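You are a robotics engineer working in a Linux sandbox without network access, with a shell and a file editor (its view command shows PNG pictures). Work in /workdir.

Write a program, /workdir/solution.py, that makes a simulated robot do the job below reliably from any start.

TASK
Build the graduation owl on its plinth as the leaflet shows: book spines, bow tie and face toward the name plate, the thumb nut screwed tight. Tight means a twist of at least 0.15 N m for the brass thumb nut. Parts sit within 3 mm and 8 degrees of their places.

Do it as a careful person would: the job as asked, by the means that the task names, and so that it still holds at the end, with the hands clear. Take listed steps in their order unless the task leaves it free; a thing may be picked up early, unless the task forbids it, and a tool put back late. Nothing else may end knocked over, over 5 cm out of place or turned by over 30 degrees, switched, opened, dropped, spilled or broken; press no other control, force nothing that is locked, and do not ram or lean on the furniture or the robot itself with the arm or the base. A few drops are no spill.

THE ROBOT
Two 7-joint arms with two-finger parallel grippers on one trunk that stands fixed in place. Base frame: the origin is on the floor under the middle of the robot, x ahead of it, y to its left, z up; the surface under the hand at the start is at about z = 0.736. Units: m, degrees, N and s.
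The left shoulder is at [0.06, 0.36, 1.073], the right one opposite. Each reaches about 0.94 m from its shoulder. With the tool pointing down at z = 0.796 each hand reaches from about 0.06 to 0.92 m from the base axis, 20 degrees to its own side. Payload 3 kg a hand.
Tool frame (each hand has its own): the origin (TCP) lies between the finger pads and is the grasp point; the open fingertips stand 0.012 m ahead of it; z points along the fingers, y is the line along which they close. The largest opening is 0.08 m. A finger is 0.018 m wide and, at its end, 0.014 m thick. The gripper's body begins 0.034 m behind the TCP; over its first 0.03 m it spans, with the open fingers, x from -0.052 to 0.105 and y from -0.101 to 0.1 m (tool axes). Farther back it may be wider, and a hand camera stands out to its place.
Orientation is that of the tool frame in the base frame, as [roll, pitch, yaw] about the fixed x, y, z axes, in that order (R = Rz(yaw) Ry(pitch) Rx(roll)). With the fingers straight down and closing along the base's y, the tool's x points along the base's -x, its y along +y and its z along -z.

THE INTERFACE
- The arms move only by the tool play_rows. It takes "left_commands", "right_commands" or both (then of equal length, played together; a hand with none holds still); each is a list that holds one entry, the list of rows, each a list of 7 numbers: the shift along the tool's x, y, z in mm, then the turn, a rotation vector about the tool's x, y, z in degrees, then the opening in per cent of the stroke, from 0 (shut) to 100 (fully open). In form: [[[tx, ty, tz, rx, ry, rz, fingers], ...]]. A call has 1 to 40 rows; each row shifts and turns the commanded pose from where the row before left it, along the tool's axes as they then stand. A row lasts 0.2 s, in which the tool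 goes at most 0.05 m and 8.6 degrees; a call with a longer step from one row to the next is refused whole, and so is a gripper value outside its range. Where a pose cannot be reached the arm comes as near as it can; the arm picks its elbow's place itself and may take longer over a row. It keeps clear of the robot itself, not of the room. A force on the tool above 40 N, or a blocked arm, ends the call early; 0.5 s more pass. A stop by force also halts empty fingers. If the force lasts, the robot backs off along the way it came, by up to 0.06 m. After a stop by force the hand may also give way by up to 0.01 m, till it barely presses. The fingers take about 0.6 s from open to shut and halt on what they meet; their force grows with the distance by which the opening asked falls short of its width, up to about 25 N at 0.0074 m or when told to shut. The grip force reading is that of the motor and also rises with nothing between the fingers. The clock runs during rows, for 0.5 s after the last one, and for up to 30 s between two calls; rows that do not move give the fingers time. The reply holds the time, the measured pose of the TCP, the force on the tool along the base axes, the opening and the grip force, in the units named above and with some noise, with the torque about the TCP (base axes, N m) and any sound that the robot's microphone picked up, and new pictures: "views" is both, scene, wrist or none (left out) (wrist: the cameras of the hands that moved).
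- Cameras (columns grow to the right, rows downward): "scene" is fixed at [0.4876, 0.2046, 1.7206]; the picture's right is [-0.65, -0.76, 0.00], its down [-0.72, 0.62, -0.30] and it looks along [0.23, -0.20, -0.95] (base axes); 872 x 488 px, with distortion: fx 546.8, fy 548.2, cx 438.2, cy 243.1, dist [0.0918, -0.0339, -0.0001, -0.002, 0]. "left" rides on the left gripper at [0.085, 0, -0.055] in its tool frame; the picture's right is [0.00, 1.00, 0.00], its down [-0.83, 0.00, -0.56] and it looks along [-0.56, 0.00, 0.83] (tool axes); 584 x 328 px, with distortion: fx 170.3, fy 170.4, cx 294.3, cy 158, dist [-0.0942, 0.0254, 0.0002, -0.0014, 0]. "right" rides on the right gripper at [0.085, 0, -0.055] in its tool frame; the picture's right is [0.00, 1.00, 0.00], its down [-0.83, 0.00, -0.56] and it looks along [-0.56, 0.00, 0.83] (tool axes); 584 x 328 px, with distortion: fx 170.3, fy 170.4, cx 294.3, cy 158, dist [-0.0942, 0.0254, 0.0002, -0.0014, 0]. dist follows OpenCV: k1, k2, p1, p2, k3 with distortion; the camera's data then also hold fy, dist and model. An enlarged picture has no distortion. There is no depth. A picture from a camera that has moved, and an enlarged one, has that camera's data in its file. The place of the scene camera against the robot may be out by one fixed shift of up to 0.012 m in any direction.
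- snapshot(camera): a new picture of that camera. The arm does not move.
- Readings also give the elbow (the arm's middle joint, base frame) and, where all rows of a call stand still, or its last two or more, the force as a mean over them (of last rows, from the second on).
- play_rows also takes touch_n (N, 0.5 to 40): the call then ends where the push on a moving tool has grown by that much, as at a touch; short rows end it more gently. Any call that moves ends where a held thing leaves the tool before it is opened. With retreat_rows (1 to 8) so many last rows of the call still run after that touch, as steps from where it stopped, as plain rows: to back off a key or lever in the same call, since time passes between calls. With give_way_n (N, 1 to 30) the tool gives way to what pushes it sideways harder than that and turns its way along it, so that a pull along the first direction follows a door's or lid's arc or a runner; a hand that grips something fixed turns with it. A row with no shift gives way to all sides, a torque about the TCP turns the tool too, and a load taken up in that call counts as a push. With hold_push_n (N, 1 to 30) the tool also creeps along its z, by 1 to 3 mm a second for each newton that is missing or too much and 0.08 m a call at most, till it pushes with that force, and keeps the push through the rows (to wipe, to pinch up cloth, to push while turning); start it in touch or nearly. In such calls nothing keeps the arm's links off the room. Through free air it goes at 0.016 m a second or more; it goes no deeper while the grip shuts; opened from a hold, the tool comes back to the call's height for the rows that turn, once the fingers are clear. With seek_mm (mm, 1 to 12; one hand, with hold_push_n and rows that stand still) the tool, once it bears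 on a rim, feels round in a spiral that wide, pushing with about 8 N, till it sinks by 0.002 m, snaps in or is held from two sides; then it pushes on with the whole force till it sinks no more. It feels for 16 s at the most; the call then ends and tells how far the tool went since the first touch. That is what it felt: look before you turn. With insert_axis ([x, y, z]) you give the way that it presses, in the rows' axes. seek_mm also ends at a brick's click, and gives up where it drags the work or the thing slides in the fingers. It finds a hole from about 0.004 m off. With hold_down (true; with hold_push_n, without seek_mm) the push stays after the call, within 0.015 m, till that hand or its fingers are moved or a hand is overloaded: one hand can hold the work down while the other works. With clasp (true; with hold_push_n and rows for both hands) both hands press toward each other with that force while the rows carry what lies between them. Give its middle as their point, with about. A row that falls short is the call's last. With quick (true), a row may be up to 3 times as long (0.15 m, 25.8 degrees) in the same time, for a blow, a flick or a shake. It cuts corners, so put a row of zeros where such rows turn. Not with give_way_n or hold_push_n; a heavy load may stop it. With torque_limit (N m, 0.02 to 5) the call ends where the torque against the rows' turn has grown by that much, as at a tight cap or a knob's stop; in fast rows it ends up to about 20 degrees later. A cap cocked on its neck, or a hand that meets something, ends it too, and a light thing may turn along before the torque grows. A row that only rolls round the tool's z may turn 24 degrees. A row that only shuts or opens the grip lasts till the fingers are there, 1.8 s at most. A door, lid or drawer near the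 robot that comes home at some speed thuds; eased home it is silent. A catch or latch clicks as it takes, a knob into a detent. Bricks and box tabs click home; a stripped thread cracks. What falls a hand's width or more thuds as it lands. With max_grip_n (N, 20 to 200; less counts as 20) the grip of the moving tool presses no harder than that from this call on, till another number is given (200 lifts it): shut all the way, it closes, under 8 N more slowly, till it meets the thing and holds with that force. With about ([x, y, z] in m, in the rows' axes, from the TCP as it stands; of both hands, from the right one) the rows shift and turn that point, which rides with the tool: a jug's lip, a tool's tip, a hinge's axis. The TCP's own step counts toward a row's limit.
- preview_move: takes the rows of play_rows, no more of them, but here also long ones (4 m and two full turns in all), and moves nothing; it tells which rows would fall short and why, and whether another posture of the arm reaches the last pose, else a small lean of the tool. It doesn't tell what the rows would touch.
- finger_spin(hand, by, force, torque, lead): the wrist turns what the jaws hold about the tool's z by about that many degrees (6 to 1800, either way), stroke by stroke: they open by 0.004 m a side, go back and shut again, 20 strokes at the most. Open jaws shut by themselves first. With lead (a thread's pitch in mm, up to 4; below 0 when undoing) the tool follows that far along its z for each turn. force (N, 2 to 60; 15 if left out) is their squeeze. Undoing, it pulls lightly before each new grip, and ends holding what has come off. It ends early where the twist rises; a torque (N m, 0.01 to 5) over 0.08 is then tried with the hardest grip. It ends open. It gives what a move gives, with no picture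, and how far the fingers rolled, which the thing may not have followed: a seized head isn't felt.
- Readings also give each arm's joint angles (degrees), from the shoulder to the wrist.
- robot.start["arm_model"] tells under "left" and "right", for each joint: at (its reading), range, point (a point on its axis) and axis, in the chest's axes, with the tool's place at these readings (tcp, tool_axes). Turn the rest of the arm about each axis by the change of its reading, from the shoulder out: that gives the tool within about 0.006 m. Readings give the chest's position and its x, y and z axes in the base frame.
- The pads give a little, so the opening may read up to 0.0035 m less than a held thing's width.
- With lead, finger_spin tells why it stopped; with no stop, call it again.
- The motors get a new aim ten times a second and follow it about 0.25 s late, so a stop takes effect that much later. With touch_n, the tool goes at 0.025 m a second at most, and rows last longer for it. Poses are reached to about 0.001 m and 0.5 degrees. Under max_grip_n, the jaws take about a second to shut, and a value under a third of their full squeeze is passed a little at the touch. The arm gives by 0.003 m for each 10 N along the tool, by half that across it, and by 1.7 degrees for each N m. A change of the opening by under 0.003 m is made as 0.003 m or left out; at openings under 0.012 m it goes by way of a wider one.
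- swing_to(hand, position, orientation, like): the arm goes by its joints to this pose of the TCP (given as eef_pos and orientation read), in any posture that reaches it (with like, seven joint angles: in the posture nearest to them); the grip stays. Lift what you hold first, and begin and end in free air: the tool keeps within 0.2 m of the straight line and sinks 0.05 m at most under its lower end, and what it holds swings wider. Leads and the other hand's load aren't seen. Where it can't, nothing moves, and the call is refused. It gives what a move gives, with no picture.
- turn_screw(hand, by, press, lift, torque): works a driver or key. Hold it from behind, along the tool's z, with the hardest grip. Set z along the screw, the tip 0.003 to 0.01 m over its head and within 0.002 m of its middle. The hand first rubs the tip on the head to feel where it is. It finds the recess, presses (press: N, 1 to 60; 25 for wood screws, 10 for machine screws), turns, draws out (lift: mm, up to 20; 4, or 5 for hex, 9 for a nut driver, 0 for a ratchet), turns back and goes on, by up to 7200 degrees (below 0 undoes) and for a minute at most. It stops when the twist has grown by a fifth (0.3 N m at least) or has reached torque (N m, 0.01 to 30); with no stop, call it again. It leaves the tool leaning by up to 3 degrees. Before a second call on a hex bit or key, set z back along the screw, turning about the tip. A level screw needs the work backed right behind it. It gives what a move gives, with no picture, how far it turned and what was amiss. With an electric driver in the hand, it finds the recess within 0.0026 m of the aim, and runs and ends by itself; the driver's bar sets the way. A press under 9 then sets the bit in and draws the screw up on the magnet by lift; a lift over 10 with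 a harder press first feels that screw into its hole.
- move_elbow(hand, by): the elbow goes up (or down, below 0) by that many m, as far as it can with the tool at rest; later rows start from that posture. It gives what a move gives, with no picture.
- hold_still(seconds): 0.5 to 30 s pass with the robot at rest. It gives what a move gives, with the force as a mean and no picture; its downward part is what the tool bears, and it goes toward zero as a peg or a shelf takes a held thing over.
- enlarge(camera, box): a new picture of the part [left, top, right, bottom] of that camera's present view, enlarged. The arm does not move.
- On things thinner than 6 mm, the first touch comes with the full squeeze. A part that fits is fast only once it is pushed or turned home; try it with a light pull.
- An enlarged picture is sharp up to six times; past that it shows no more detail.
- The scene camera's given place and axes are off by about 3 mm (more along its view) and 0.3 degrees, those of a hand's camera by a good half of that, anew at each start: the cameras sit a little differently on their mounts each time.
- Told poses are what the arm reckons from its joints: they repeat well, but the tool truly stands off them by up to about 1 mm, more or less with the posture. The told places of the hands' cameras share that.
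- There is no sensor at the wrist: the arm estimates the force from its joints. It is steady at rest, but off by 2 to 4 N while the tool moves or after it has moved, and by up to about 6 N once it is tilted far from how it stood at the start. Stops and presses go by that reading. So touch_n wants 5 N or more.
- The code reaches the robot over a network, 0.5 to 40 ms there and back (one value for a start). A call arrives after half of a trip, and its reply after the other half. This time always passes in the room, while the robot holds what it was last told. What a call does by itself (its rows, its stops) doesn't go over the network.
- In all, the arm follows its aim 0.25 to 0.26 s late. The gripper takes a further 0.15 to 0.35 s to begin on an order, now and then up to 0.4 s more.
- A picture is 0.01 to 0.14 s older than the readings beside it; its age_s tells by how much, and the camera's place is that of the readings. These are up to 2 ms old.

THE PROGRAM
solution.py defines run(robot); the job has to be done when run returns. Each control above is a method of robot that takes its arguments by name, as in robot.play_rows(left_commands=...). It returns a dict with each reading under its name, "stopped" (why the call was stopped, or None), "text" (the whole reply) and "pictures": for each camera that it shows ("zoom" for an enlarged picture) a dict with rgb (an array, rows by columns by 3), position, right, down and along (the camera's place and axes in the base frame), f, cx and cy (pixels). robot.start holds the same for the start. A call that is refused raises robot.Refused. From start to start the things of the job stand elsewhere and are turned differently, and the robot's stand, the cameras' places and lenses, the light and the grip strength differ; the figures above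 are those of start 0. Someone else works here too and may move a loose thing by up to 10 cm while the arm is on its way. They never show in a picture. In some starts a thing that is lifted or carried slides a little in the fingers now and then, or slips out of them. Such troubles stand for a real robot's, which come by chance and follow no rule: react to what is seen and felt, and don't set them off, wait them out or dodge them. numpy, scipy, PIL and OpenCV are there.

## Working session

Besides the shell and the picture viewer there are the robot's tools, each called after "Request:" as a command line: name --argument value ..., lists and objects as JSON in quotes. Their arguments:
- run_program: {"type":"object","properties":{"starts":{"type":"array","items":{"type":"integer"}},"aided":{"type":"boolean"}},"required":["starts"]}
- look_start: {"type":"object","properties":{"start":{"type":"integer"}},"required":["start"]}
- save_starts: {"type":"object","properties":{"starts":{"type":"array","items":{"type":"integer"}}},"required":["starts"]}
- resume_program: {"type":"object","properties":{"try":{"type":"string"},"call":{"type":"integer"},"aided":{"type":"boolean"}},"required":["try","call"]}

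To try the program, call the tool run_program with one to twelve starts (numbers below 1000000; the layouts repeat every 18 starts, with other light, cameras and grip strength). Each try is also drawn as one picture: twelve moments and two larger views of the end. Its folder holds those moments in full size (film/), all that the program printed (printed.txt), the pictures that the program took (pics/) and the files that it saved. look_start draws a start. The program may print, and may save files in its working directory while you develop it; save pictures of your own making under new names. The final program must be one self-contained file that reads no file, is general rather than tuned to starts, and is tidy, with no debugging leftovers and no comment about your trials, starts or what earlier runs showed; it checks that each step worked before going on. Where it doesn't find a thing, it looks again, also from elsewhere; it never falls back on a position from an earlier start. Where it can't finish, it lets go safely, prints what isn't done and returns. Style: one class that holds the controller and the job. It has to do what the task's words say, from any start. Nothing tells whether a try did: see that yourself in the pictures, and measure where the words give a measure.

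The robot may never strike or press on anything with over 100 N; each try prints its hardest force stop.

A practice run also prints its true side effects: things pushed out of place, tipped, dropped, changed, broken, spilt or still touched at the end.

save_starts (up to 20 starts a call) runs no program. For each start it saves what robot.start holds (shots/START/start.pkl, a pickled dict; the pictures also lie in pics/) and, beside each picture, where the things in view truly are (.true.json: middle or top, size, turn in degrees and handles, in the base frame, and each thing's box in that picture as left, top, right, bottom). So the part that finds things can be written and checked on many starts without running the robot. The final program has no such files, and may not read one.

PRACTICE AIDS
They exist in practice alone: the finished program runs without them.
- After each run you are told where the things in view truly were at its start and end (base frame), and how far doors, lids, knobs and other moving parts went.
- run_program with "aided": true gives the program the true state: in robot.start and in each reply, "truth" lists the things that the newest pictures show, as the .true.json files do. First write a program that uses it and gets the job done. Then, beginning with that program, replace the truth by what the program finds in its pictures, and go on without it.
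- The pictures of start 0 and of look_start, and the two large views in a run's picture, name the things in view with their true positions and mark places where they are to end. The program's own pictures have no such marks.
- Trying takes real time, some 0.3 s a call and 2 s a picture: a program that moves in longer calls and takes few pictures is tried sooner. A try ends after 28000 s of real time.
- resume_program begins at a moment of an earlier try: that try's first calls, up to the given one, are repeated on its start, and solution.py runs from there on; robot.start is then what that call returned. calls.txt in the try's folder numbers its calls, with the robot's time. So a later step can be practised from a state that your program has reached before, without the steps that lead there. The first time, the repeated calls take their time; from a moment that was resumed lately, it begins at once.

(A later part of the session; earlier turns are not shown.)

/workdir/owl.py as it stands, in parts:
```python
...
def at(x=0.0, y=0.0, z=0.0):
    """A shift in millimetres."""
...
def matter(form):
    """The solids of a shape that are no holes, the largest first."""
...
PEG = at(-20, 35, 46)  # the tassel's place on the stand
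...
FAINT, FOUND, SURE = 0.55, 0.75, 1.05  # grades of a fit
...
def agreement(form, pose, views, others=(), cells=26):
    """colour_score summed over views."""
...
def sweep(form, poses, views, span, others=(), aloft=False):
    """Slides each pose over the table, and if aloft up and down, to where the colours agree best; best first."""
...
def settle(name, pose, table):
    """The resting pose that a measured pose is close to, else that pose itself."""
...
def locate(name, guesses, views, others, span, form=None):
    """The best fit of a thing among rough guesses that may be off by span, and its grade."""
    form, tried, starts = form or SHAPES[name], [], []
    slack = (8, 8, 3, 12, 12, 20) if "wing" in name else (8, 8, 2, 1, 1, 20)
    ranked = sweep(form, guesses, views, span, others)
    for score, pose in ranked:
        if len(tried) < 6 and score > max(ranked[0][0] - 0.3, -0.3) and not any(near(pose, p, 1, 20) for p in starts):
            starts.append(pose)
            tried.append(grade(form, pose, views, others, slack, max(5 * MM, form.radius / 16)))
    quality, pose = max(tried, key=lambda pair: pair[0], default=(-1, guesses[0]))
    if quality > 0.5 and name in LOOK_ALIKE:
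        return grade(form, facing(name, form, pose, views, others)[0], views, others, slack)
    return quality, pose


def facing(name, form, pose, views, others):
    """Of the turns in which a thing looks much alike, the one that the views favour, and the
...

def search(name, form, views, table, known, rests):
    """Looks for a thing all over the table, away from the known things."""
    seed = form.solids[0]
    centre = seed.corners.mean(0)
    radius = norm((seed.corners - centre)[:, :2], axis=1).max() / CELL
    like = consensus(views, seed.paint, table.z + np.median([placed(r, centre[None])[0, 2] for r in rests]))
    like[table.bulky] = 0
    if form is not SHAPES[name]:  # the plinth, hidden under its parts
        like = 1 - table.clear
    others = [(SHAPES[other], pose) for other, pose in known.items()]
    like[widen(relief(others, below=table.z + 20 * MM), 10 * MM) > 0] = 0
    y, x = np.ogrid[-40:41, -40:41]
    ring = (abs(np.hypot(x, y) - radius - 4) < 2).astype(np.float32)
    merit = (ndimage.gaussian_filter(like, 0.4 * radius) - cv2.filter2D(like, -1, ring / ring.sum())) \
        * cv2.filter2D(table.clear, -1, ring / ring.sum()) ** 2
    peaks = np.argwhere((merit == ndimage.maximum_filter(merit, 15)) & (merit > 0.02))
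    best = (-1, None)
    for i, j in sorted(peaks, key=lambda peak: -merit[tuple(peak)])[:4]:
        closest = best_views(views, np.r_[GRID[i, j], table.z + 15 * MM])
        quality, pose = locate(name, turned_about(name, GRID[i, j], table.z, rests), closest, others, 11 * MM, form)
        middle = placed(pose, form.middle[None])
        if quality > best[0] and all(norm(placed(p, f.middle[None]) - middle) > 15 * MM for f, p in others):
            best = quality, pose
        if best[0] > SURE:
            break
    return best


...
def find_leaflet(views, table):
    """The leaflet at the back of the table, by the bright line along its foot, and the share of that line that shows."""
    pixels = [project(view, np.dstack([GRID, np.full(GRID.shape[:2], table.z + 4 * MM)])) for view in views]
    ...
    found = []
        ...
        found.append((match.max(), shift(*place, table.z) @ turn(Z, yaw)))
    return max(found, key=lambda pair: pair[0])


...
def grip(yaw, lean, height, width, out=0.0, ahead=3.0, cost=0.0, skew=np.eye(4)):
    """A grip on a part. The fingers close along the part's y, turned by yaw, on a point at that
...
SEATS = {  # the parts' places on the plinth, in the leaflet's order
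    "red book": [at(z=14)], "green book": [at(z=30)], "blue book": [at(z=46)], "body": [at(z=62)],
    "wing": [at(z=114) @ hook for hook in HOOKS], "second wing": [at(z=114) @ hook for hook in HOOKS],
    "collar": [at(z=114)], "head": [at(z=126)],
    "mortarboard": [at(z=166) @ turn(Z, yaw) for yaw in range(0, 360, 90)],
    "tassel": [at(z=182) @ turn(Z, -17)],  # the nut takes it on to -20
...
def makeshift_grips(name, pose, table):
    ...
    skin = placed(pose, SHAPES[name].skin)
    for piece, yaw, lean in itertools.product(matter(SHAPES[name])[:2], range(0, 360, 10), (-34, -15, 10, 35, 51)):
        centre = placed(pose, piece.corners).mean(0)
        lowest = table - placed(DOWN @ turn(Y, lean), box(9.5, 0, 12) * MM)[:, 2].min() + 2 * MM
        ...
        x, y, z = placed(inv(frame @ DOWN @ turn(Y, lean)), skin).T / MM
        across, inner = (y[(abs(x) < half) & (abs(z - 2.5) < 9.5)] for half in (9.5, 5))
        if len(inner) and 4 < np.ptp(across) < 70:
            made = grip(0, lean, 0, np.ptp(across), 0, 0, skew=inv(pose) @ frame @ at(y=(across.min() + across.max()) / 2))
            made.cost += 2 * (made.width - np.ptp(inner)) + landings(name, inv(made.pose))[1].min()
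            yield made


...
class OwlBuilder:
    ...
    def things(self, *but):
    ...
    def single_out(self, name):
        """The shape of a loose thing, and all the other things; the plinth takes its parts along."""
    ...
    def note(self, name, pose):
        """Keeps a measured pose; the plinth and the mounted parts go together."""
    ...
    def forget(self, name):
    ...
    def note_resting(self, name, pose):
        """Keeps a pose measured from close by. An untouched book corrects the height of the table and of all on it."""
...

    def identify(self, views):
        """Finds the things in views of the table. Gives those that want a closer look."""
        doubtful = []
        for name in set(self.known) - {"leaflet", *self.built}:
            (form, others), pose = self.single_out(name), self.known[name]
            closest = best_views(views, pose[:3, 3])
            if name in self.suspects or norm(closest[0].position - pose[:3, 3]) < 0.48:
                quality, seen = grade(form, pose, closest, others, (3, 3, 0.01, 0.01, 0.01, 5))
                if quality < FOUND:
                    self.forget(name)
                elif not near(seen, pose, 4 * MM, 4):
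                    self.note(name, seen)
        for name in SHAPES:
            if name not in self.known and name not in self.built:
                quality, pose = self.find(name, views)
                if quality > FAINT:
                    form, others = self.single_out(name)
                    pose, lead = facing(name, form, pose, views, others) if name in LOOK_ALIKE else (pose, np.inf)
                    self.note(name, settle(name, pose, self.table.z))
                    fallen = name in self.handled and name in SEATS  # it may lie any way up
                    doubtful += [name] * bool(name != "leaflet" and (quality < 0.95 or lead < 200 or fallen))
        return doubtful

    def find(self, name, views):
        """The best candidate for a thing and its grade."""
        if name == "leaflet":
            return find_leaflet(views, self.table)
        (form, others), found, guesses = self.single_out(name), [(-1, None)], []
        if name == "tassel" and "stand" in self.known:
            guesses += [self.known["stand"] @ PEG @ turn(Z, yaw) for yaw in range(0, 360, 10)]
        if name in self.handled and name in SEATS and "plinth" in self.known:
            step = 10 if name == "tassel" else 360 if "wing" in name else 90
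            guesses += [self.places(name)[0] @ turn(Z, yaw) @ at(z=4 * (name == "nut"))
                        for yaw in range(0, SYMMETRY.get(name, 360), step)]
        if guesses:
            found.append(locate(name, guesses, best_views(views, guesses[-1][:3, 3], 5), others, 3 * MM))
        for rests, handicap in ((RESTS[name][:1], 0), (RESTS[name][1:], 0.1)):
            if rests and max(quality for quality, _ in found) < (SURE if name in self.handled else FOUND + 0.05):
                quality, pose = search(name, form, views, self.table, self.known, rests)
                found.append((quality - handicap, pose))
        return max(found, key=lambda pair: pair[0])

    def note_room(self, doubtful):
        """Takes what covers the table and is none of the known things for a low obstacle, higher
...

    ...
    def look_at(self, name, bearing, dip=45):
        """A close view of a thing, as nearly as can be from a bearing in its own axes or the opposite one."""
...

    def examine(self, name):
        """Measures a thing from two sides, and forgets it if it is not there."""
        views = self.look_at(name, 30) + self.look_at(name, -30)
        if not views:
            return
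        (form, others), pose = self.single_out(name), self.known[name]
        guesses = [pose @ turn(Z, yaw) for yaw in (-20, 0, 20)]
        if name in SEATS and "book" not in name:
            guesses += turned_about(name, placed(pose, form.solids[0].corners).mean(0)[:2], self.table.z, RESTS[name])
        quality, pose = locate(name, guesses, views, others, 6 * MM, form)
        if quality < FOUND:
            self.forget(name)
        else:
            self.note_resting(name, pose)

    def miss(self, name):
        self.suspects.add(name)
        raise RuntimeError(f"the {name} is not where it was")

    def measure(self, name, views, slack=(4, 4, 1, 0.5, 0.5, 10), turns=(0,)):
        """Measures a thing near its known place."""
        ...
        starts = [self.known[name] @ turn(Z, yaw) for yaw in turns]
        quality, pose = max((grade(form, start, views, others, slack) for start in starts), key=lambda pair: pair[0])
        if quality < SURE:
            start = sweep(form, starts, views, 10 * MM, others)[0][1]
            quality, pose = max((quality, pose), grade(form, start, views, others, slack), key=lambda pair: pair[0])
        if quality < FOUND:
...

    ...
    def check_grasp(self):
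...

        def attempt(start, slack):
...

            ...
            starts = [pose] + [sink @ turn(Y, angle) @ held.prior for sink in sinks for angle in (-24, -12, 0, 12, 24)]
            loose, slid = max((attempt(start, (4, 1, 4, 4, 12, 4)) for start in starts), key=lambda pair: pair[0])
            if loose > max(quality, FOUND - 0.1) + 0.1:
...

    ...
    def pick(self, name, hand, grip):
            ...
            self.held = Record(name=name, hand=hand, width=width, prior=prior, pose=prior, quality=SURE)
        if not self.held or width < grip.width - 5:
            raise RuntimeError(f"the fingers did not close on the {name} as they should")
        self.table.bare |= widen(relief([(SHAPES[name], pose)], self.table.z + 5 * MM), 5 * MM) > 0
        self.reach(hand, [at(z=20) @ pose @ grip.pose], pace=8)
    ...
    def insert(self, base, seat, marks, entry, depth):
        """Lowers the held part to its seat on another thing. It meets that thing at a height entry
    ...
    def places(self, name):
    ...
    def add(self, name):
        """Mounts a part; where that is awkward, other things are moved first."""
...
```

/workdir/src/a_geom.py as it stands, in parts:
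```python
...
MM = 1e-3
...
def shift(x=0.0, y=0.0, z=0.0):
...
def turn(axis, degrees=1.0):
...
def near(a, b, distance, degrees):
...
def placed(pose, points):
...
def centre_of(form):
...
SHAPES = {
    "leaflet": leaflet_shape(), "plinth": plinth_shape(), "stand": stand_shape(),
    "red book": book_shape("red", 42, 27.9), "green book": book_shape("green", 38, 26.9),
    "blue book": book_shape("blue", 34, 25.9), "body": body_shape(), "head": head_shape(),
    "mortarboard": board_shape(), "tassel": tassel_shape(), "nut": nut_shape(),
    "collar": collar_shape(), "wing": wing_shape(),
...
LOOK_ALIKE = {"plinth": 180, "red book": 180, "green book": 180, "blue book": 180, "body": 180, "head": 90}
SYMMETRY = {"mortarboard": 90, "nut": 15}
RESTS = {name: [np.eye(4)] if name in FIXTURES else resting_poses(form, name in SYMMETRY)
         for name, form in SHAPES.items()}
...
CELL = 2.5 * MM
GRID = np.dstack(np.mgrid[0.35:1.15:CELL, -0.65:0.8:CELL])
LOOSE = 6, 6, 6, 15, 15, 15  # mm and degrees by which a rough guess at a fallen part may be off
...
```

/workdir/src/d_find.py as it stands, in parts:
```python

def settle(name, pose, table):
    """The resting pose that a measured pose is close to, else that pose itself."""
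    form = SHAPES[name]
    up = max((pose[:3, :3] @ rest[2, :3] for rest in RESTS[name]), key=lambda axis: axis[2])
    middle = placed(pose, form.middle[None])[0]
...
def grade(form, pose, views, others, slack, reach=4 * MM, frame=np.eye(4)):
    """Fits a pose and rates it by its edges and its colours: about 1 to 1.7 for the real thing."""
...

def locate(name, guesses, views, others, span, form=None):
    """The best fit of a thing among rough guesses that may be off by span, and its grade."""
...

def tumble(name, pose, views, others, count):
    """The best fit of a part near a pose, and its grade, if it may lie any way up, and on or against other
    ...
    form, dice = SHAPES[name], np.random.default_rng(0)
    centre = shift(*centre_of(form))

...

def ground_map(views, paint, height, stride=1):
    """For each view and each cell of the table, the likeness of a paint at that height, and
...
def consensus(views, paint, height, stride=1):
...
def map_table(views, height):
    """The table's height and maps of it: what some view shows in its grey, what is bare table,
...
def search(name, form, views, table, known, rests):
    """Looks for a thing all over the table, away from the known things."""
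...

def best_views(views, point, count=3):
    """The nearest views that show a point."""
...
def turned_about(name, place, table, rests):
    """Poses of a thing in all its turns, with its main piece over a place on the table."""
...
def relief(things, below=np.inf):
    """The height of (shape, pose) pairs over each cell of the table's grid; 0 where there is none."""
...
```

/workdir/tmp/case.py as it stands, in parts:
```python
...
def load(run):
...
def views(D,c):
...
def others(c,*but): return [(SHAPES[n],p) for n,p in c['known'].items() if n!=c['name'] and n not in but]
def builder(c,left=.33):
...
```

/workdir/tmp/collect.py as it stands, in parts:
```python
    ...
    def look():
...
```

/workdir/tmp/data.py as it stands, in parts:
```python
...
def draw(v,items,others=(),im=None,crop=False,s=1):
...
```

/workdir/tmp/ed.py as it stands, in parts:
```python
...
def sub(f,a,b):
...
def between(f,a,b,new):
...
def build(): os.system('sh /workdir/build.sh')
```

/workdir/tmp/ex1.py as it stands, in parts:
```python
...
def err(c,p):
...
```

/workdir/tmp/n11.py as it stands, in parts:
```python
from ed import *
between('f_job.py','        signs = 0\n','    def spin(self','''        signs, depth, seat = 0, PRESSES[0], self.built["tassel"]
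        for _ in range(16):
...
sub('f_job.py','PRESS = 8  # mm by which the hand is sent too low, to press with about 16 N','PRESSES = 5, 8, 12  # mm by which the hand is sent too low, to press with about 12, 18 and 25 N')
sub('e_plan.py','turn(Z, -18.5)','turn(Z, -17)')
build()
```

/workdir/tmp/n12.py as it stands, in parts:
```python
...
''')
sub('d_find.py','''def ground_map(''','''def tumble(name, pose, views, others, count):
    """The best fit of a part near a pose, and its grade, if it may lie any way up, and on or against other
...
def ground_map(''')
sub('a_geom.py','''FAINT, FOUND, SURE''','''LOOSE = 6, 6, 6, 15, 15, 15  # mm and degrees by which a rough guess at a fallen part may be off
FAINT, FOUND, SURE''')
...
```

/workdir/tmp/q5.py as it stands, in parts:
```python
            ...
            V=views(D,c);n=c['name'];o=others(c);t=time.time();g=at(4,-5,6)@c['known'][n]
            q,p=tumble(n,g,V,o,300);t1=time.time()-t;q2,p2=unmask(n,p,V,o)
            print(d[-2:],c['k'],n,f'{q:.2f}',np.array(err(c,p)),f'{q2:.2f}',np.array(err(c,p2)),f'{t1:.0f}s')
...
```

```bash
cd /workdir/tmp && export OMP_NUM_THREADS=1; cat > n13.py <<'E'
from ed import *
between('d_find.py','def tumble(','def ground_map(','''def tumble(name, point, views, others, count):
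    """The best fit of a part round a point, and its grade, if it may lie any way up, and on or against other
    things. Its resting attitudes and so many more are tried, and the best are varied by less and less."""
    form, dice = SHAPES[name], np.random.default_rng(0)
    centre = shift(*form.solids[0].corners.mean(0))
    poses = [turn(axis) for axis in Rotation.from_quat(dice.normal(size=(count, 4))).as_rotvec(degrees=True)]
    poses = [shift(*point - (pose @ centre)[:3, 3]) @ pose for pose in poses + turned_about(name, 0, 0, RESTS[name])]
    for span, keep in ((12, 12), (6, 8), (3, 6), (2, 6)):
        best = []
        for _, pose in sweep(form, poses, views, span * MM, others, aloft=True):
            best += [pose] * (len(best) < keep and not any(near(pose, other, 1, 20) for other in best))
        poses = best + [pose @ centre @ turn(axis) @ inv(centre) for pose in best for axis in dice.normal(0, span + 2, (10, 3))]
    return unmask(name, best_of(grade(form, pose, views, others, LOOSE) for pose in best)[1], views, others)


def unmask(name, pose, views, others):
    """The best fit, and its grade, among a pose of a fallen part and the turns and flips that look much like it."""
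    form = SHAPES[name]
    flips = [pose, pose @ shift(z=2 * form.solids[0].corners[:, 2].mean()) @ turn(Y, 180)]
    if name in REVERSIBLE:
        flips = [max(flips, key=lambda flip: flip[2, 2])]
    return best_of(grade(form, flip @ turn(Z, yaw), views, others, LOOSE)
                   for flip in flips for yaw in range(0, 360, 90 if name in LOOK_ALIKE else 360))


''')
sub('d_find.py','''def best_views(''','''def hunt(name, views, table, others):
    """Looks for a fallen part at all heights, on and between other things too."""
    seed, heights = SHAPES[name].solids[0], table.z + np.arange(8, 70, 12) * MM
    radius = np.ptp(seed.corners, axis=0).max() / 2 / CELL * np.array([0, 1, 1])
    like = np.array([consensus(views, seed.paint, height) for height in heights])
    merit = (ndimage.gaussian_filter(like, 0.4 * radius) - ndimage.gaussian_filter(like, 1.5 * radius)) * (table.bare | table.covered)
    peaks = np.argwhere((merit == ndimage.maximum_filter(merit, 15)) & (merit > 0.02))
    points = [np.r_[GRID[i, j], heights[k]] for k, i, j in sorted(peaks, key=lambda peak: -merit[tuple(peak)])]
    alike = [placed(pose, piece.corners).mean(0) for form, pose in others for piece in form.solids if piece.paint == seed.paint]
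    points = [point for point in points if all(norm(point - other) > 20 * MM for other in alike)]
    return best_of(tumble(name, point, best_views(views, point), others, 100) for point in points[:3])


def best_views(''')
sub('d_find.py','''def locate(''','''def best_of(fits):
    """The best of some (grade, pose) pairs."""
    return max(fits, key=lambda pair: pair[0], default=(-1, None))


def locate(''') if 'def locate(' in open('d_find.py').read() else 0
sub('a_geom.py','''SYMMETRY =''','''REVERSIBLE = ("red book", "green book", "blue book", "collar")  # the same either way up
SYMMETRY =''')
build()
E
python3 n13.py; grep -n "def best_of\|def locate" ../src/*.py; cat > q6.py <<'E'
from ex1 import *
for d in ('058_start4014','058_start4017','058_start4023','032_start45','044_start1016'):
    D=load(d)
    for c in D['cases']:
        if d[1]=='3' and c['k']==69: c.update(name='blue book',kind='lost')
        if d[1]=='4' and c['k']==13: c.update(name='red book',kind='lost')
        if c['kind']=='lost':
            V=views(D,c);n=c['name'];o=others(c);t=time.time();T=map_table(V,c['z']);K={k:v for k,v in c['known'].items() if k!=n}
            q0,p0=best_of(search(n,SHAPES[n],V,T,K,r) for r in (RESTS[n][:1],RESTS[n][1:]));t=time.time()
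            q,p=hunt(n,V,T,o)
            print(d[-2:],c['k'],n,f'{q0:.2f}',p0 is not None and np.array(err(c,p0))[:1],f'{q:.2f}',p is not None and np.array(err(c,p)),f'{time.time()-t:.0f}s')
E
python3 q6.py
```

```text
../src/d_find.py:20:def best_of(fits):
../src/d_find.py:25:def locate(name, guesses, views, others, span, form=None):
14 12 tassel 0.69 [295.9] 1.18 [361.7 -15.1  41.2 152. ] 10s
14 14 blue book 0.24 [407.8] 1.18 [ 2.6 -0.7 50.4 51. ] 11s
14 16 nut 1.43 [2.1] 1.45 [2.2 0.8 0.4 0. ] 7s
14 27 head -1.00 False 0.75 [  5.5 169.7  70.2   0. ] 9s
14 29 second wing 0.50 [208.2] 0.58 [248.6  45.2 103.6   0. ] 12s
14 37 green book 1.36 [2.6] 1.35 [ 2.5 -0.2  4.3  4. ] 4s
17 17 blue book 1.19 [1.8] 1.20 [   1.4 -179.2    0.3    0. ] 7s
17 19 wing 0.47 [279.7] 0.87 [294.  -30.5  79.9  67. ] 12s
17 21 body 0.82 [1.7] 1.06 [ 0.9 -0.5 93.5 94. ] 7s
17 33 head 0.84 [172.9] 1.14 [ 1.6 -6.8  0.6  0. ] 16s
17 35 green book 1.36 [1.6] 1.37 [ 1.6 -0.1  2.1  0. ] 8s
23 14 tassel 1.30 [2.3] 1.13 [ 177.7 -143.8   74.5  180. ] 10s
23 16 red book 0.69 [3.3] 1.31 [ 3.1 -0.4 19.2 19. ] 10s
23 18 wing 1.25 [1.7] 0.71 [306.7  39.3 106.8  90. ] 12s
23 30 nut 0.85 [2.7] 1.01 [462.3  -0.8   6.4   0. ] 8s
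23 32 body -1.00 False 0.93 [1.3 0.1 0.6 0. ] 12s
23 42 mortarboard 1.42 [3.] 1.42 [3.  0.5 1.  0. ] 7s
23 44 collar 1.35 [2.] 1.35 [ 2.  -0.   1.1  0. ] 10s
45 69 blue book 0.29 [425.7] 1.23 [ 2.5 -0.6 67.6 68. ] 11s
16 13 red book 0.71 [4.3] 1.19 [ 1.  -0.5 22.2 22. ] 11s
```

```bash
cd /workdir/tmp && export OMP_NUM_THREADS=1; cat > n14.py <<'E'
from ed import *
sub('d_find.py','''    merit = (ndimage.gaussian_filter(like, 0.4 * radius) - ndimage.gaussian_filter(like, 1.5 * radius)) * (table.bare | table.covered)
    peaks = np.argwhere((merit == ndimage.maximum_filter(merit, 15)) & (merit > 0.02))
    points = [np.r_[GRID[i, j], heights[k]] for k, i, j in sorted(peaks, key=lambda peak: -merit[tuple(peak)])]
    alike = [placed(pose, piece.corners).mean(0) for form, pose in others for piece in form.solids if piece.paint == seed.paint]
    points = [point for point in points if all(norm(point - other) > 20 * MM for other in alike)]
''','''    merit = ndimage.gaussian_filter(like, 0.4 * radius) - ndimage.gaussian_filter(like, 1.5 * radius)
    points = [np.r_[GRID[i, j], heights[k]] for k, i, j in peaks(merit * (table.bare | table.covered) * ~table.bulky)]
    for form, pose in others:
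        for middle in [placed(pose, piece.corners).mean(0) for piece in form.solids if piece.paint == seed.paint]:
            points = [point for point in points if norm(point - middle) > 20 * MM]
''')
sub('d_find.py','''    peaks = np.argwhere((merit == ndimage.maximum_filter(merit, 15)) & (merit > 0.02))
    best = (-1, None)
    for i, j in sorted(peaks, key=lambda peak: -merit[tuple(peak)])[:4]:
''','''    best = (-1, None)
    for i, j in peaks(merit)[:4]:
''')
sub('d_find.py','''def search(''','''def peaks(merit):
    """The cells at which a map has its peaks, the highest first."""
    cells = np.argwhere((merit == ndimage.maximum_filter(merit, 15)) & (merit > 0.02))
    return sorted(cells, key=lambda cell: -merit[tuple(cell)])


def search(''')
sub('d_find.py','''    quality, pose = max(tried, key=lambda pair: pair[0], default=(-1, guesses[0]))
''','''    quality, pose = best_of(tried + [(-1, guesses[0])])
''')
sub('d_find.py','''    return max(found, key=lambda pair: pair[0])
''','''    return best_of(found)
''')
between('f_job.py','    def identify(','    def note_room(','''    def identify(self, views):
        """Finds the things in views of the table. Gives those that want a closer look."""
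        doubtful = self.discover([name for name in SEATS if name in self.handled], views)  # they may hide others
        for name in set(self.known) - {"leaflet", *self.built, *doubtful}:
            (form, others), pose = self.single_out(name), self.known[name]
            closest = best_views(views, pose[:3, 3])
            if name in self.suspects or norm(closest[0].position - pose[:3, 3]) < 0.48:
                quality, seen = grade(form, pose, closest, others, (3, 3, 0.01, 0.01, 0.01, 5))
                if quality < FOUND:
                    self.forget(name)
                elif not near(seen, pose, 4 * MM, 4):
                    self.note(name, seen)
        return doubtful + self.discover(SHAPES, views)

    def discover(self, names, views):
        """Looks for those of some things whose places are not known. Gives the finds that want a closer look."""
        doubtful = []
        for name in names:
            if name not in self.known and name not in self.built:
                quality, pose = self.find(name, views)
                if quality > FAINT:
                    form, others = self.single_out(name)
                    pose, lead = facing(name, form, pose, views, others) if name in LOOK_ALIKE else (pose, np.inf)
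                    self.note(name, settle(name, pose, self.table.z))
                    fallen = name in self.handled and name in SEATS
                    doubtful += [name] * bool(name != "leaflet" and (quality < 0.95 or lead < 200 or fallen))
        return doubtful

    def find(self, name, views):
        """The best candidate for a thing and its grade; the likelier places and attitudes come first."""
        if name == "leaflet":
            return find_leaflet(views, self.table)
        (form, others), found, guesses = self.single_out(name), [], []
        enough = SURE if name in self.handled else FOUND + 0.05
        if name == "tassel" and "stand" in self.known:
            guesses += [self.known["stand"] @ PEG @ turn(Z, yaw) for yaw in range(0, 360, 10)]
        if name in self.handled and name in SEATS and "plinth" in self.known:
            step = 10 if name == "tassel" else 360 if "wing" in name else 90
            guesses += [self.places(name)[0] @ turn(Z, yaw) @ at(z=4 * (name == "nut"))
                        for yaw in range(0, SYMMETRY.get(name, 360), step)]
        if guesses:
            found.append(locate(name, guesses, best_views(views, guesses[-1][:3, 3], 5), others, 3 * MM))
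        for rests, handicap in ((RESTS[name][:1], 0), (RESTS[name][1:], 0.1)):
            if rests and best_of(found)[0] < enough:
                quality, pose = search(name, form, views, self.table, self.known, rests)
                found.append((quality - handicap, pose))
        if name in SEATS and best_of(found)[0] < enough:
            quality, pose = hunt(name, views, self.table, others)
            found.append((quality - 0.15, pose))
        return best_of(found)

''')
between('f_job.py','    def examine(','    def miss(','''    def examine(self, name):
        """Measures a thing from two sides, and forgets it if it is not there."""
        views = self.look_at(name, 30) + self.look_at(name, -30)
        if not views:
            return
        (form, others), guess = self.single_out(name), self.known[name]
        centre = placed(guess, form.solids[0].corners).mean(0)
        guesses = [guess @ turn(Z, yaw) for yaw in (-20, 0, 20)]
        if name in SEATS and "book" not in name:
            guesses += turned_about(name, centre[:2], self.table.z, RESTS[name])
        quality, pose = locate(name, guesses, views, others, 6 * MM, form)
        if name in SEATS and (name in self.handled or quality < SURE):
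            odd = best_of([unmask(name, pose, views, others), tumble(name, centre, views, others, 300)])
            quality, pose = odd if odd[0] > quality + 0.07 else (quality, pose)
        if quality < FOUND:
            self.forget(name)
        else:
            self.note_resting(name, pose)

''')
sub('f_job.py','''        quality, pose = max((grade(form, start, views, others, slack) for start in starts), key=lambda pair: pair[0])
''','''        quality, pose = best_of(grade(form, start, views, others, slack) for start in starts)
''')
sub('f_job.py','''max((quality, pose), grade(form, start, views, others, slack), key=lambda pair: pair[0])''','''best_of([(quality, pose), grade(form, start, views, others, slack)])''')
sub('f_job.py','''max((attempt(start, (4, 1, 4, 4, 12, 4)) for start in starts), key=lambda pair: pair[0])''','''best_of(attempt(start, (4, 1, 4, 4, 12, 4)) for start in starts)''')
sub('f_job.py','''        if not self.held or width < grip.width - 5:
''','''        if not self.held or width < grip.width - 5:
            self.suspects.add(name)
''')
sub('e_plan.py','''        across, inner = (y[(abs(x) < half) & (abs(z - 2.5) < 9.5)] for half in (9.5, 5))
        if len(inner) and 4 < np.ptp(across) < 70:
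''','''        across, inner = (y[(abs(x) < half) & (abs(z - 2.5) < 9.5)] for half in (9.5, 5))
        if len(inner) and 4 < np.ptp(across) < 70:
''')
sub('e_plan.py','''    for piece, yaw, lean in itertools.product(matter(SHAPES[name])[:2], range(0, 360, 10), (-34, -15, 10, 35, 51)):
''','''    pieces = matter(SHAPES[name])[:1 if name in ("body", "head") else 2]  # off its middle, a ball would shoot away
    for piece, yaw, lean in itertools.product(pieces, range(0, 360, 10), (-34, -15, 10, 35, 51)):
''')
build()
E
python3 n14.py; python3 - <<'E'
import sys;sys.path.insert(0,'/workdir')
from owl import *
for n in RESTS: print(n,[np.round(r[2,:3],1).tolist() for r in RESTS[n]][:8] if n in REVERSIBLE else len(RESTS[n]))
E
```

```text
leaflet 1
plinth 1
stand 1
red book [[0.0, 0.0, 1.0], [-0.0, 0.0, -1.0], [-0.0, 1.0, 0.0], [-0.0, -1.0, 0.0], [-1.0, 0.0, 0.0], [1.0, 0.0, 0.0]]
green book [[0.0, 0.0, 1.0], [-0.0, 0.0, -1.0], [-0.0, 1.0, 0.0], [-0.0, -1.0, 0.0], [-1.0, 0.0, 0.0], [1.0, 0.0, 0.0]]
blue book [[0.0, 0.0, 1.0], [-0.0, 0.0, -1.0], [-0.0, 1.0, 0.0], [-0.0, -1.0, 0.0], [-1.0, 0.0, 0.0], [1.0, 0.0, 0.0]]
body 13
head 26
mortarboard 2
tassel 8
nut 3
collar [[0.0, 0.0, 1.0], [-0.0, 0.0, -1.0], [1.0, -0.0, 0.0], [-1.0, -0.0, 0.0], [0.3, -1.0, 0.0], [-0.3, -1.0, 0.0], [-0.0, 1.0, 0.0]]
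wing 12
second wing 12
```

```bash
cd /workdir/tmp && export OMP_NUM_THREADS=1; cat > n15.py <<'E'
from ed import *
between('d_find.py','def unmask(','def ground_map(','''def unmask(name, pose, views, others):
    """The best fit, and its grade, among a pose of a fallen part and the turns and flips that look much like it."""
    return best_of(grade(SHAPES[name], twin @ turn(Z, yaw), views, others, LOOSE) for twin in (pose, flipped(name, pose))
                   for yaw in range(0, 360, 90 if name in LOOK_ALIKE else 360))


''')
sub('d_find.py','''def settle(name, pose, table):
    """The resting pose that a measured pose is close to, else that pose itself."""
    form = SHAPES[name]
''','''def flipped(name, pose):
    """A part upside down in the same place, facing the same way."""
    return pose @ shift(z=2 * SHAPES[name].solids[0].corners[:, 2].mean()) @ turn(Y, 180)


def settle(name, pose, table):
    """The resting pose that a measured pose is close to, else that pose itself."""
    form = SHAPES[name]
    if name in REVERSIBLE and pose[2, 2] < -0.3:
        pose = flipped(name, pose)
''') if 'def settle' in open('d_find.py').read() else print('where?')
sub('d_find.py','2 * SHAPES[name].solids[0].corners[:, 2].mean()','2 * SHAPES[name].middle[2]')
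sub('d_find.py','centre = shift(*form.solids[0].corners.mean(0))','centre = shift(*centre_of(form))')
sub('f_job.py','tumble(name, centre, views, others, 300)','tumble(name, placed(guess, centre_of(form))[0], views, others, 300)')
build()
E
python3 n15.py; cd ../tmp; sed -i 's/q,p=tumble(n,g,V,o,300)/q,p=tumble(n,placed(g,SHAPES[n].middle)[0],V,o,300)/' q5.py; python3 q5.py | cut -c1-60; cd ..; echo "dict(p=0.12,nut=0.05)" > tmp/cfg.txt; cp tmp/devsol.py solution.py
```

```text
14 13 tassel 1.25 [  1.3   0.4 152.5 152. ] 1.25 [  1.3   0.
14 15 blue book 1.58 [ 1.4 -0.4 51.1 51. ] 1.58 [ 1.4 -0.4 5
14 17 nut 1.49 [ 0.9 -2.6  0.   0. ] 1.49 [ 0.9 -2.8  0.   0
14 28 head 1.01 [0.8 0.3 0.2 0. ] 1.01 [0.8 0.3 0.2 0. ] 7s
14 30 second wing 0.57 [ 11.9 174.4 128.8   0. ] 0.54 [  14.
14 38 green book 1.49 [1.6 0.  4.3 4. ] 1.49 [1.6 0.  4.3 4.
17 18 blue book 1.55 [1.3 0.4 0.7 0. ] 1.55 [1.3 0.4 0.7 0. 
17 20 wing 1.36 [ 1.4  0.6 67.1 67. ] 1.36 [ 1.4  0.8 67.2 6
17 22 body 1.49 [ 1.7  1.2 93.2 94. ] 1.49 [ 1.7  1.2 93.2 9
17 34 head 0.96 [   3.  -113.8   92.3    0. ] 0.95 [   3.2 -
17 36 green book 1.63 [ 1.  -0.3  0.2  0. ] 1.63 [ 1.  -0.3 
23 15 tassel 1.49 [  2.5   1.2 179.  180. ] 1.49 [  2.5   1.
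23 17 red book 1.66 [ 3.  -0.5 18.4 19. ] 1.65 [ 3.  -0.5 18
23 19 wing 1.33 [ 2.5 60.7 90.7 90. ] 1.33 [ 2.5 60.6 90.7 9
23 31 nut 0.70 [ 3.5  6.1 78.9  0. ] 0.65 [ 3.5 -5.2 80.5  0
23 33 body 1.34 [0.9 0.2 0.2 0. ] 1.34 [0.9 0.2 0.2 0. ] 4s
23 43 mortarboard 0.67 [ 7.6  8.6 32.9  0. ] 0.64 [ 7.7 10.8
23 45 collar 1.51 [   0.6 -179.7  179.5    0. ] 1.51 [   0.6
16 156 head 1.19 [  0.7  -1.3 163.  163. ] 1.19 [  0.7  -1.3
```

```bash
cd /workdir/tmp && export OMP_NUM_THREADS=1; cat > q7.py <<'E'
from ex1 import *
for d in ('058_start4014','058_start4017','058_start4023'):
    D=load(d)
    for c in D['cases']:
        if c['kind']=='lost':
            V=views(D,c);n=c['name'];b=builder(c);b.table=map_table(V,c['z']);b.forget(n);b.handled={n};t=time.time()
            r=b.discover([n],V)
            if n not in b.known: print(d[-2:],c['k'],n,'NOT FOUND');continue
            e=err(c,b.known[n]);N=views(D,D['by'][c['k']+1]);b.look_at=lambda *a:[N.pop()]
            if e[0]<30: b.examine(n)
            print(d[-2:],c['k'],n,np.array(e)[:1],n in b.known and np.array(err(c,b.known[n])),f'{time.time()-t:.0f}s')
E
python3 q7.py
```

```text
14 12 tassel [344.] [344.  -27.1 135.1 152. ] 9s
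14 14 blue book [2.6] [ 1.4 -0.4 50.9 51. ] 11s
14 16 nut [1.5] [ 0.6 -3.2  0.   0. ] 2s
14 27 head [2.3] [0.8 0.3 0.2 0. ] 15s
14 29 second wing [294.2] [294.2  57.4  30.9   0. ] 17s
14 37 green book [2.6] [1.6 0.  4.3 4. ] 4s
17 17 blue book [1.8] [1.3 0.4 0.6 0. ] 5s
17 19 wing [293.7] [293.7 -24.7  78.2  67. ] 17s
17 21 body [0.9] [ 1.7  1.1 93.2 94. ] 17s
17 33 head [1.9] [ 1.1 -0.1  0.   0. ] 38s
17 35 green book [1.9] [ 1.3 -0.2  0.   0. ] 6s
23 14 tassel [2.] [  1.7   1.2 179.2 180. ] 7s
23 16 red book [3.1] [ 3.  -0.5 18.4 19. ] 19s
23 18 wing [1.2] [ 1.7 69.3 90.  90. ] 11s
23 30 nut [462.3] [462.3  -0.8   6.4   0. ] 10s
23 32 body [1.3] [0.9 0.2 0.1 0. ] 18s
23 42 mortarboard [3.1] [1.6 0.5 0.  0. ] 4s
23 44 collar [1.5] [0.8 0.3 0.  0. ] 4s
```

```bash
cd /workdir/tmp && export OMP_NUM_THREADS=1; cat > q8.py <<'E'
from ex1 import *
ims=[]
for d,k in (('058_start4014',12),('058_start4014',29),('058_start4017',19),('058_start4023',30)):
    D=load(d);c=D['by'][k];V=views(D,c);n=c['name'];b=builder(c);b.table=T=map_table(V,c['z']);true=placed(c['known'][n],SHAPES[n].middle)[0];b.forget(n);b.handled={n}
    q,p=b.find(n,V);cell=tuple(np.int32((true[:2]-GRID[0,0])/CELL));print(n,q,p[:3,3]*1e3,true*1e3,T.bulky[cell],T.bare[cell],T.covered[cell],tumble(n,true,best_views(V,true),b.things(),100)[0])
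    ims.append(draw(best_views(V,p[:3,3])[0],[(SHAPES[n],p)],crop=260,s=2))
    if k==19: M=np.uint8(np.dstack([T.bulky,T.bare,T.covered])*255)[::-1,::-1]
cv2.imwrite('m.jpg',np.hstack(ims+[cv2.resize(M,(470,260))]))
E
python3 q8.py
```

```text
tassel 0.6886742346229849 [942.5   1.3 788.7] [ 681. -222.  777.] True False True 1.2680817678441039
second wing 0.5859676135144302 [571.5 -30.7 718.2] [ 836. -153.  767.] False True False 1.257972630297266
wing 0.6821685773601186 [791.9  83.2 752. ] [558. -56. 749.] False False True 0.7684276140483459
nut 0.8621526838840764 [924.2 145.1 769.2] [ 642. -219.  742.] False False True 0.8841722819865367
```

View /workdir/tmp/m.jpg

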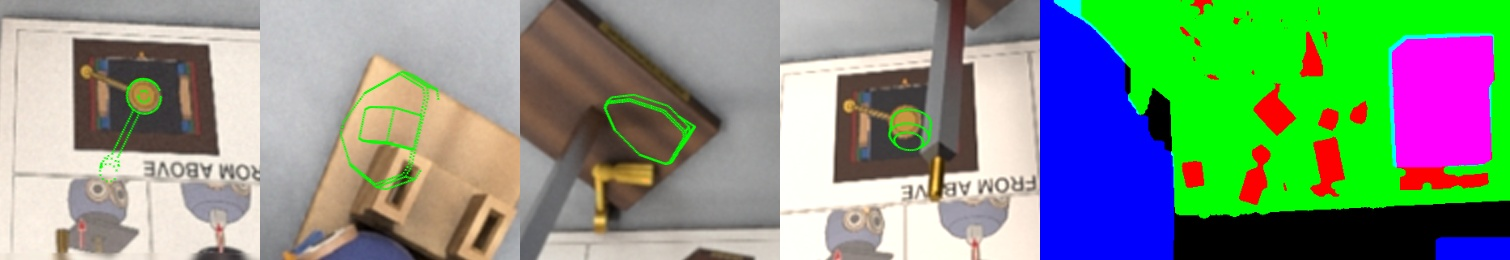

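```bash
cd /workdir/tmp && export OMP_NUM_THREADS=1; cat > q8.py <<'E'
from ex1 import *
D=load('058_start4017');c=D['by'][19];V=views(D,c);n=c['name'];b=builder(c);b.table=T=map_table(V,c['z']);true=placed(c['known'][n],SHAPES[n].middle)[0];b.forget(n);b.handled={n}
N=views(D,D['by'][20]);q,p=tumble(n,true,N,b.things(),300);B=best_views(V,true)
print(q,grade(SHAPES[n],p,B,b.things(),(2,)*6)[0],[(np.array(agreement(SHAPES[n],p,[v],b.things()))*1e6,fit(SHAPES[n],p,[v],(2,)*6,b.things())[1]) for v in B])
ims=[draw(v,[(SHAPES[n],p)],crop=260,s=3) for v in B]
L=consensus(V,PAINT['tan'],T.z+.008);ims.append(cv2.resize(np.uint8(np.dstack([L[200:40:-1,360:160:-1]]*3)*255),(325,260)))
cv2.imwrite('m.jpg',np.hstack(ims))
E
python3 q8.py
```

```text
0.7128806592045629 0.5801792184948111 [(array([270.3, 407.7]), np.float64(0.21247248958991624)), (array([226. , 523.8]), np.float64(0.2714426147807597)), (array([ 77.6, 407.7]), np.float64(0.21251251195308762))]
```

View /workdir/tmp/m.jpg

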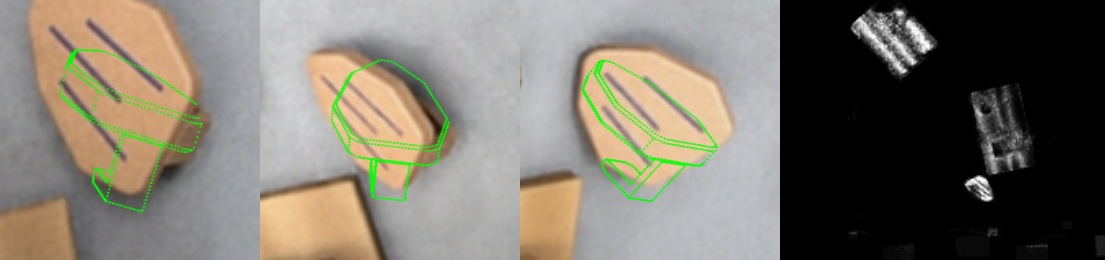

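```bash
cd /workdir/tmp && export OMP_NUM_THREADS=1; cat > n16.py <<'E'
from ed import *
sub('d_find.py','''    points = [np.r_[GRID[i, j], heights[k]] for k, i, j in peaks(merit * (table.bare | table.covered) * ~table.bulky)]
''','''    printed = relief([(form, pose) for form, pose in others if form is SHAPES["leaflet"]]) > 0
    merit *= (table.bare | table.covered) & ~table.bulky & ~printed
    points = [np.r_[GRID[i, j], heights[k]] for k, i, j in peaks(merit)]
''')
build()
E
python3 n16.py; cd ..; cat solution.py
```

```text
import sys; sys.path.insert(0,'/workdir')
from dev import run
```

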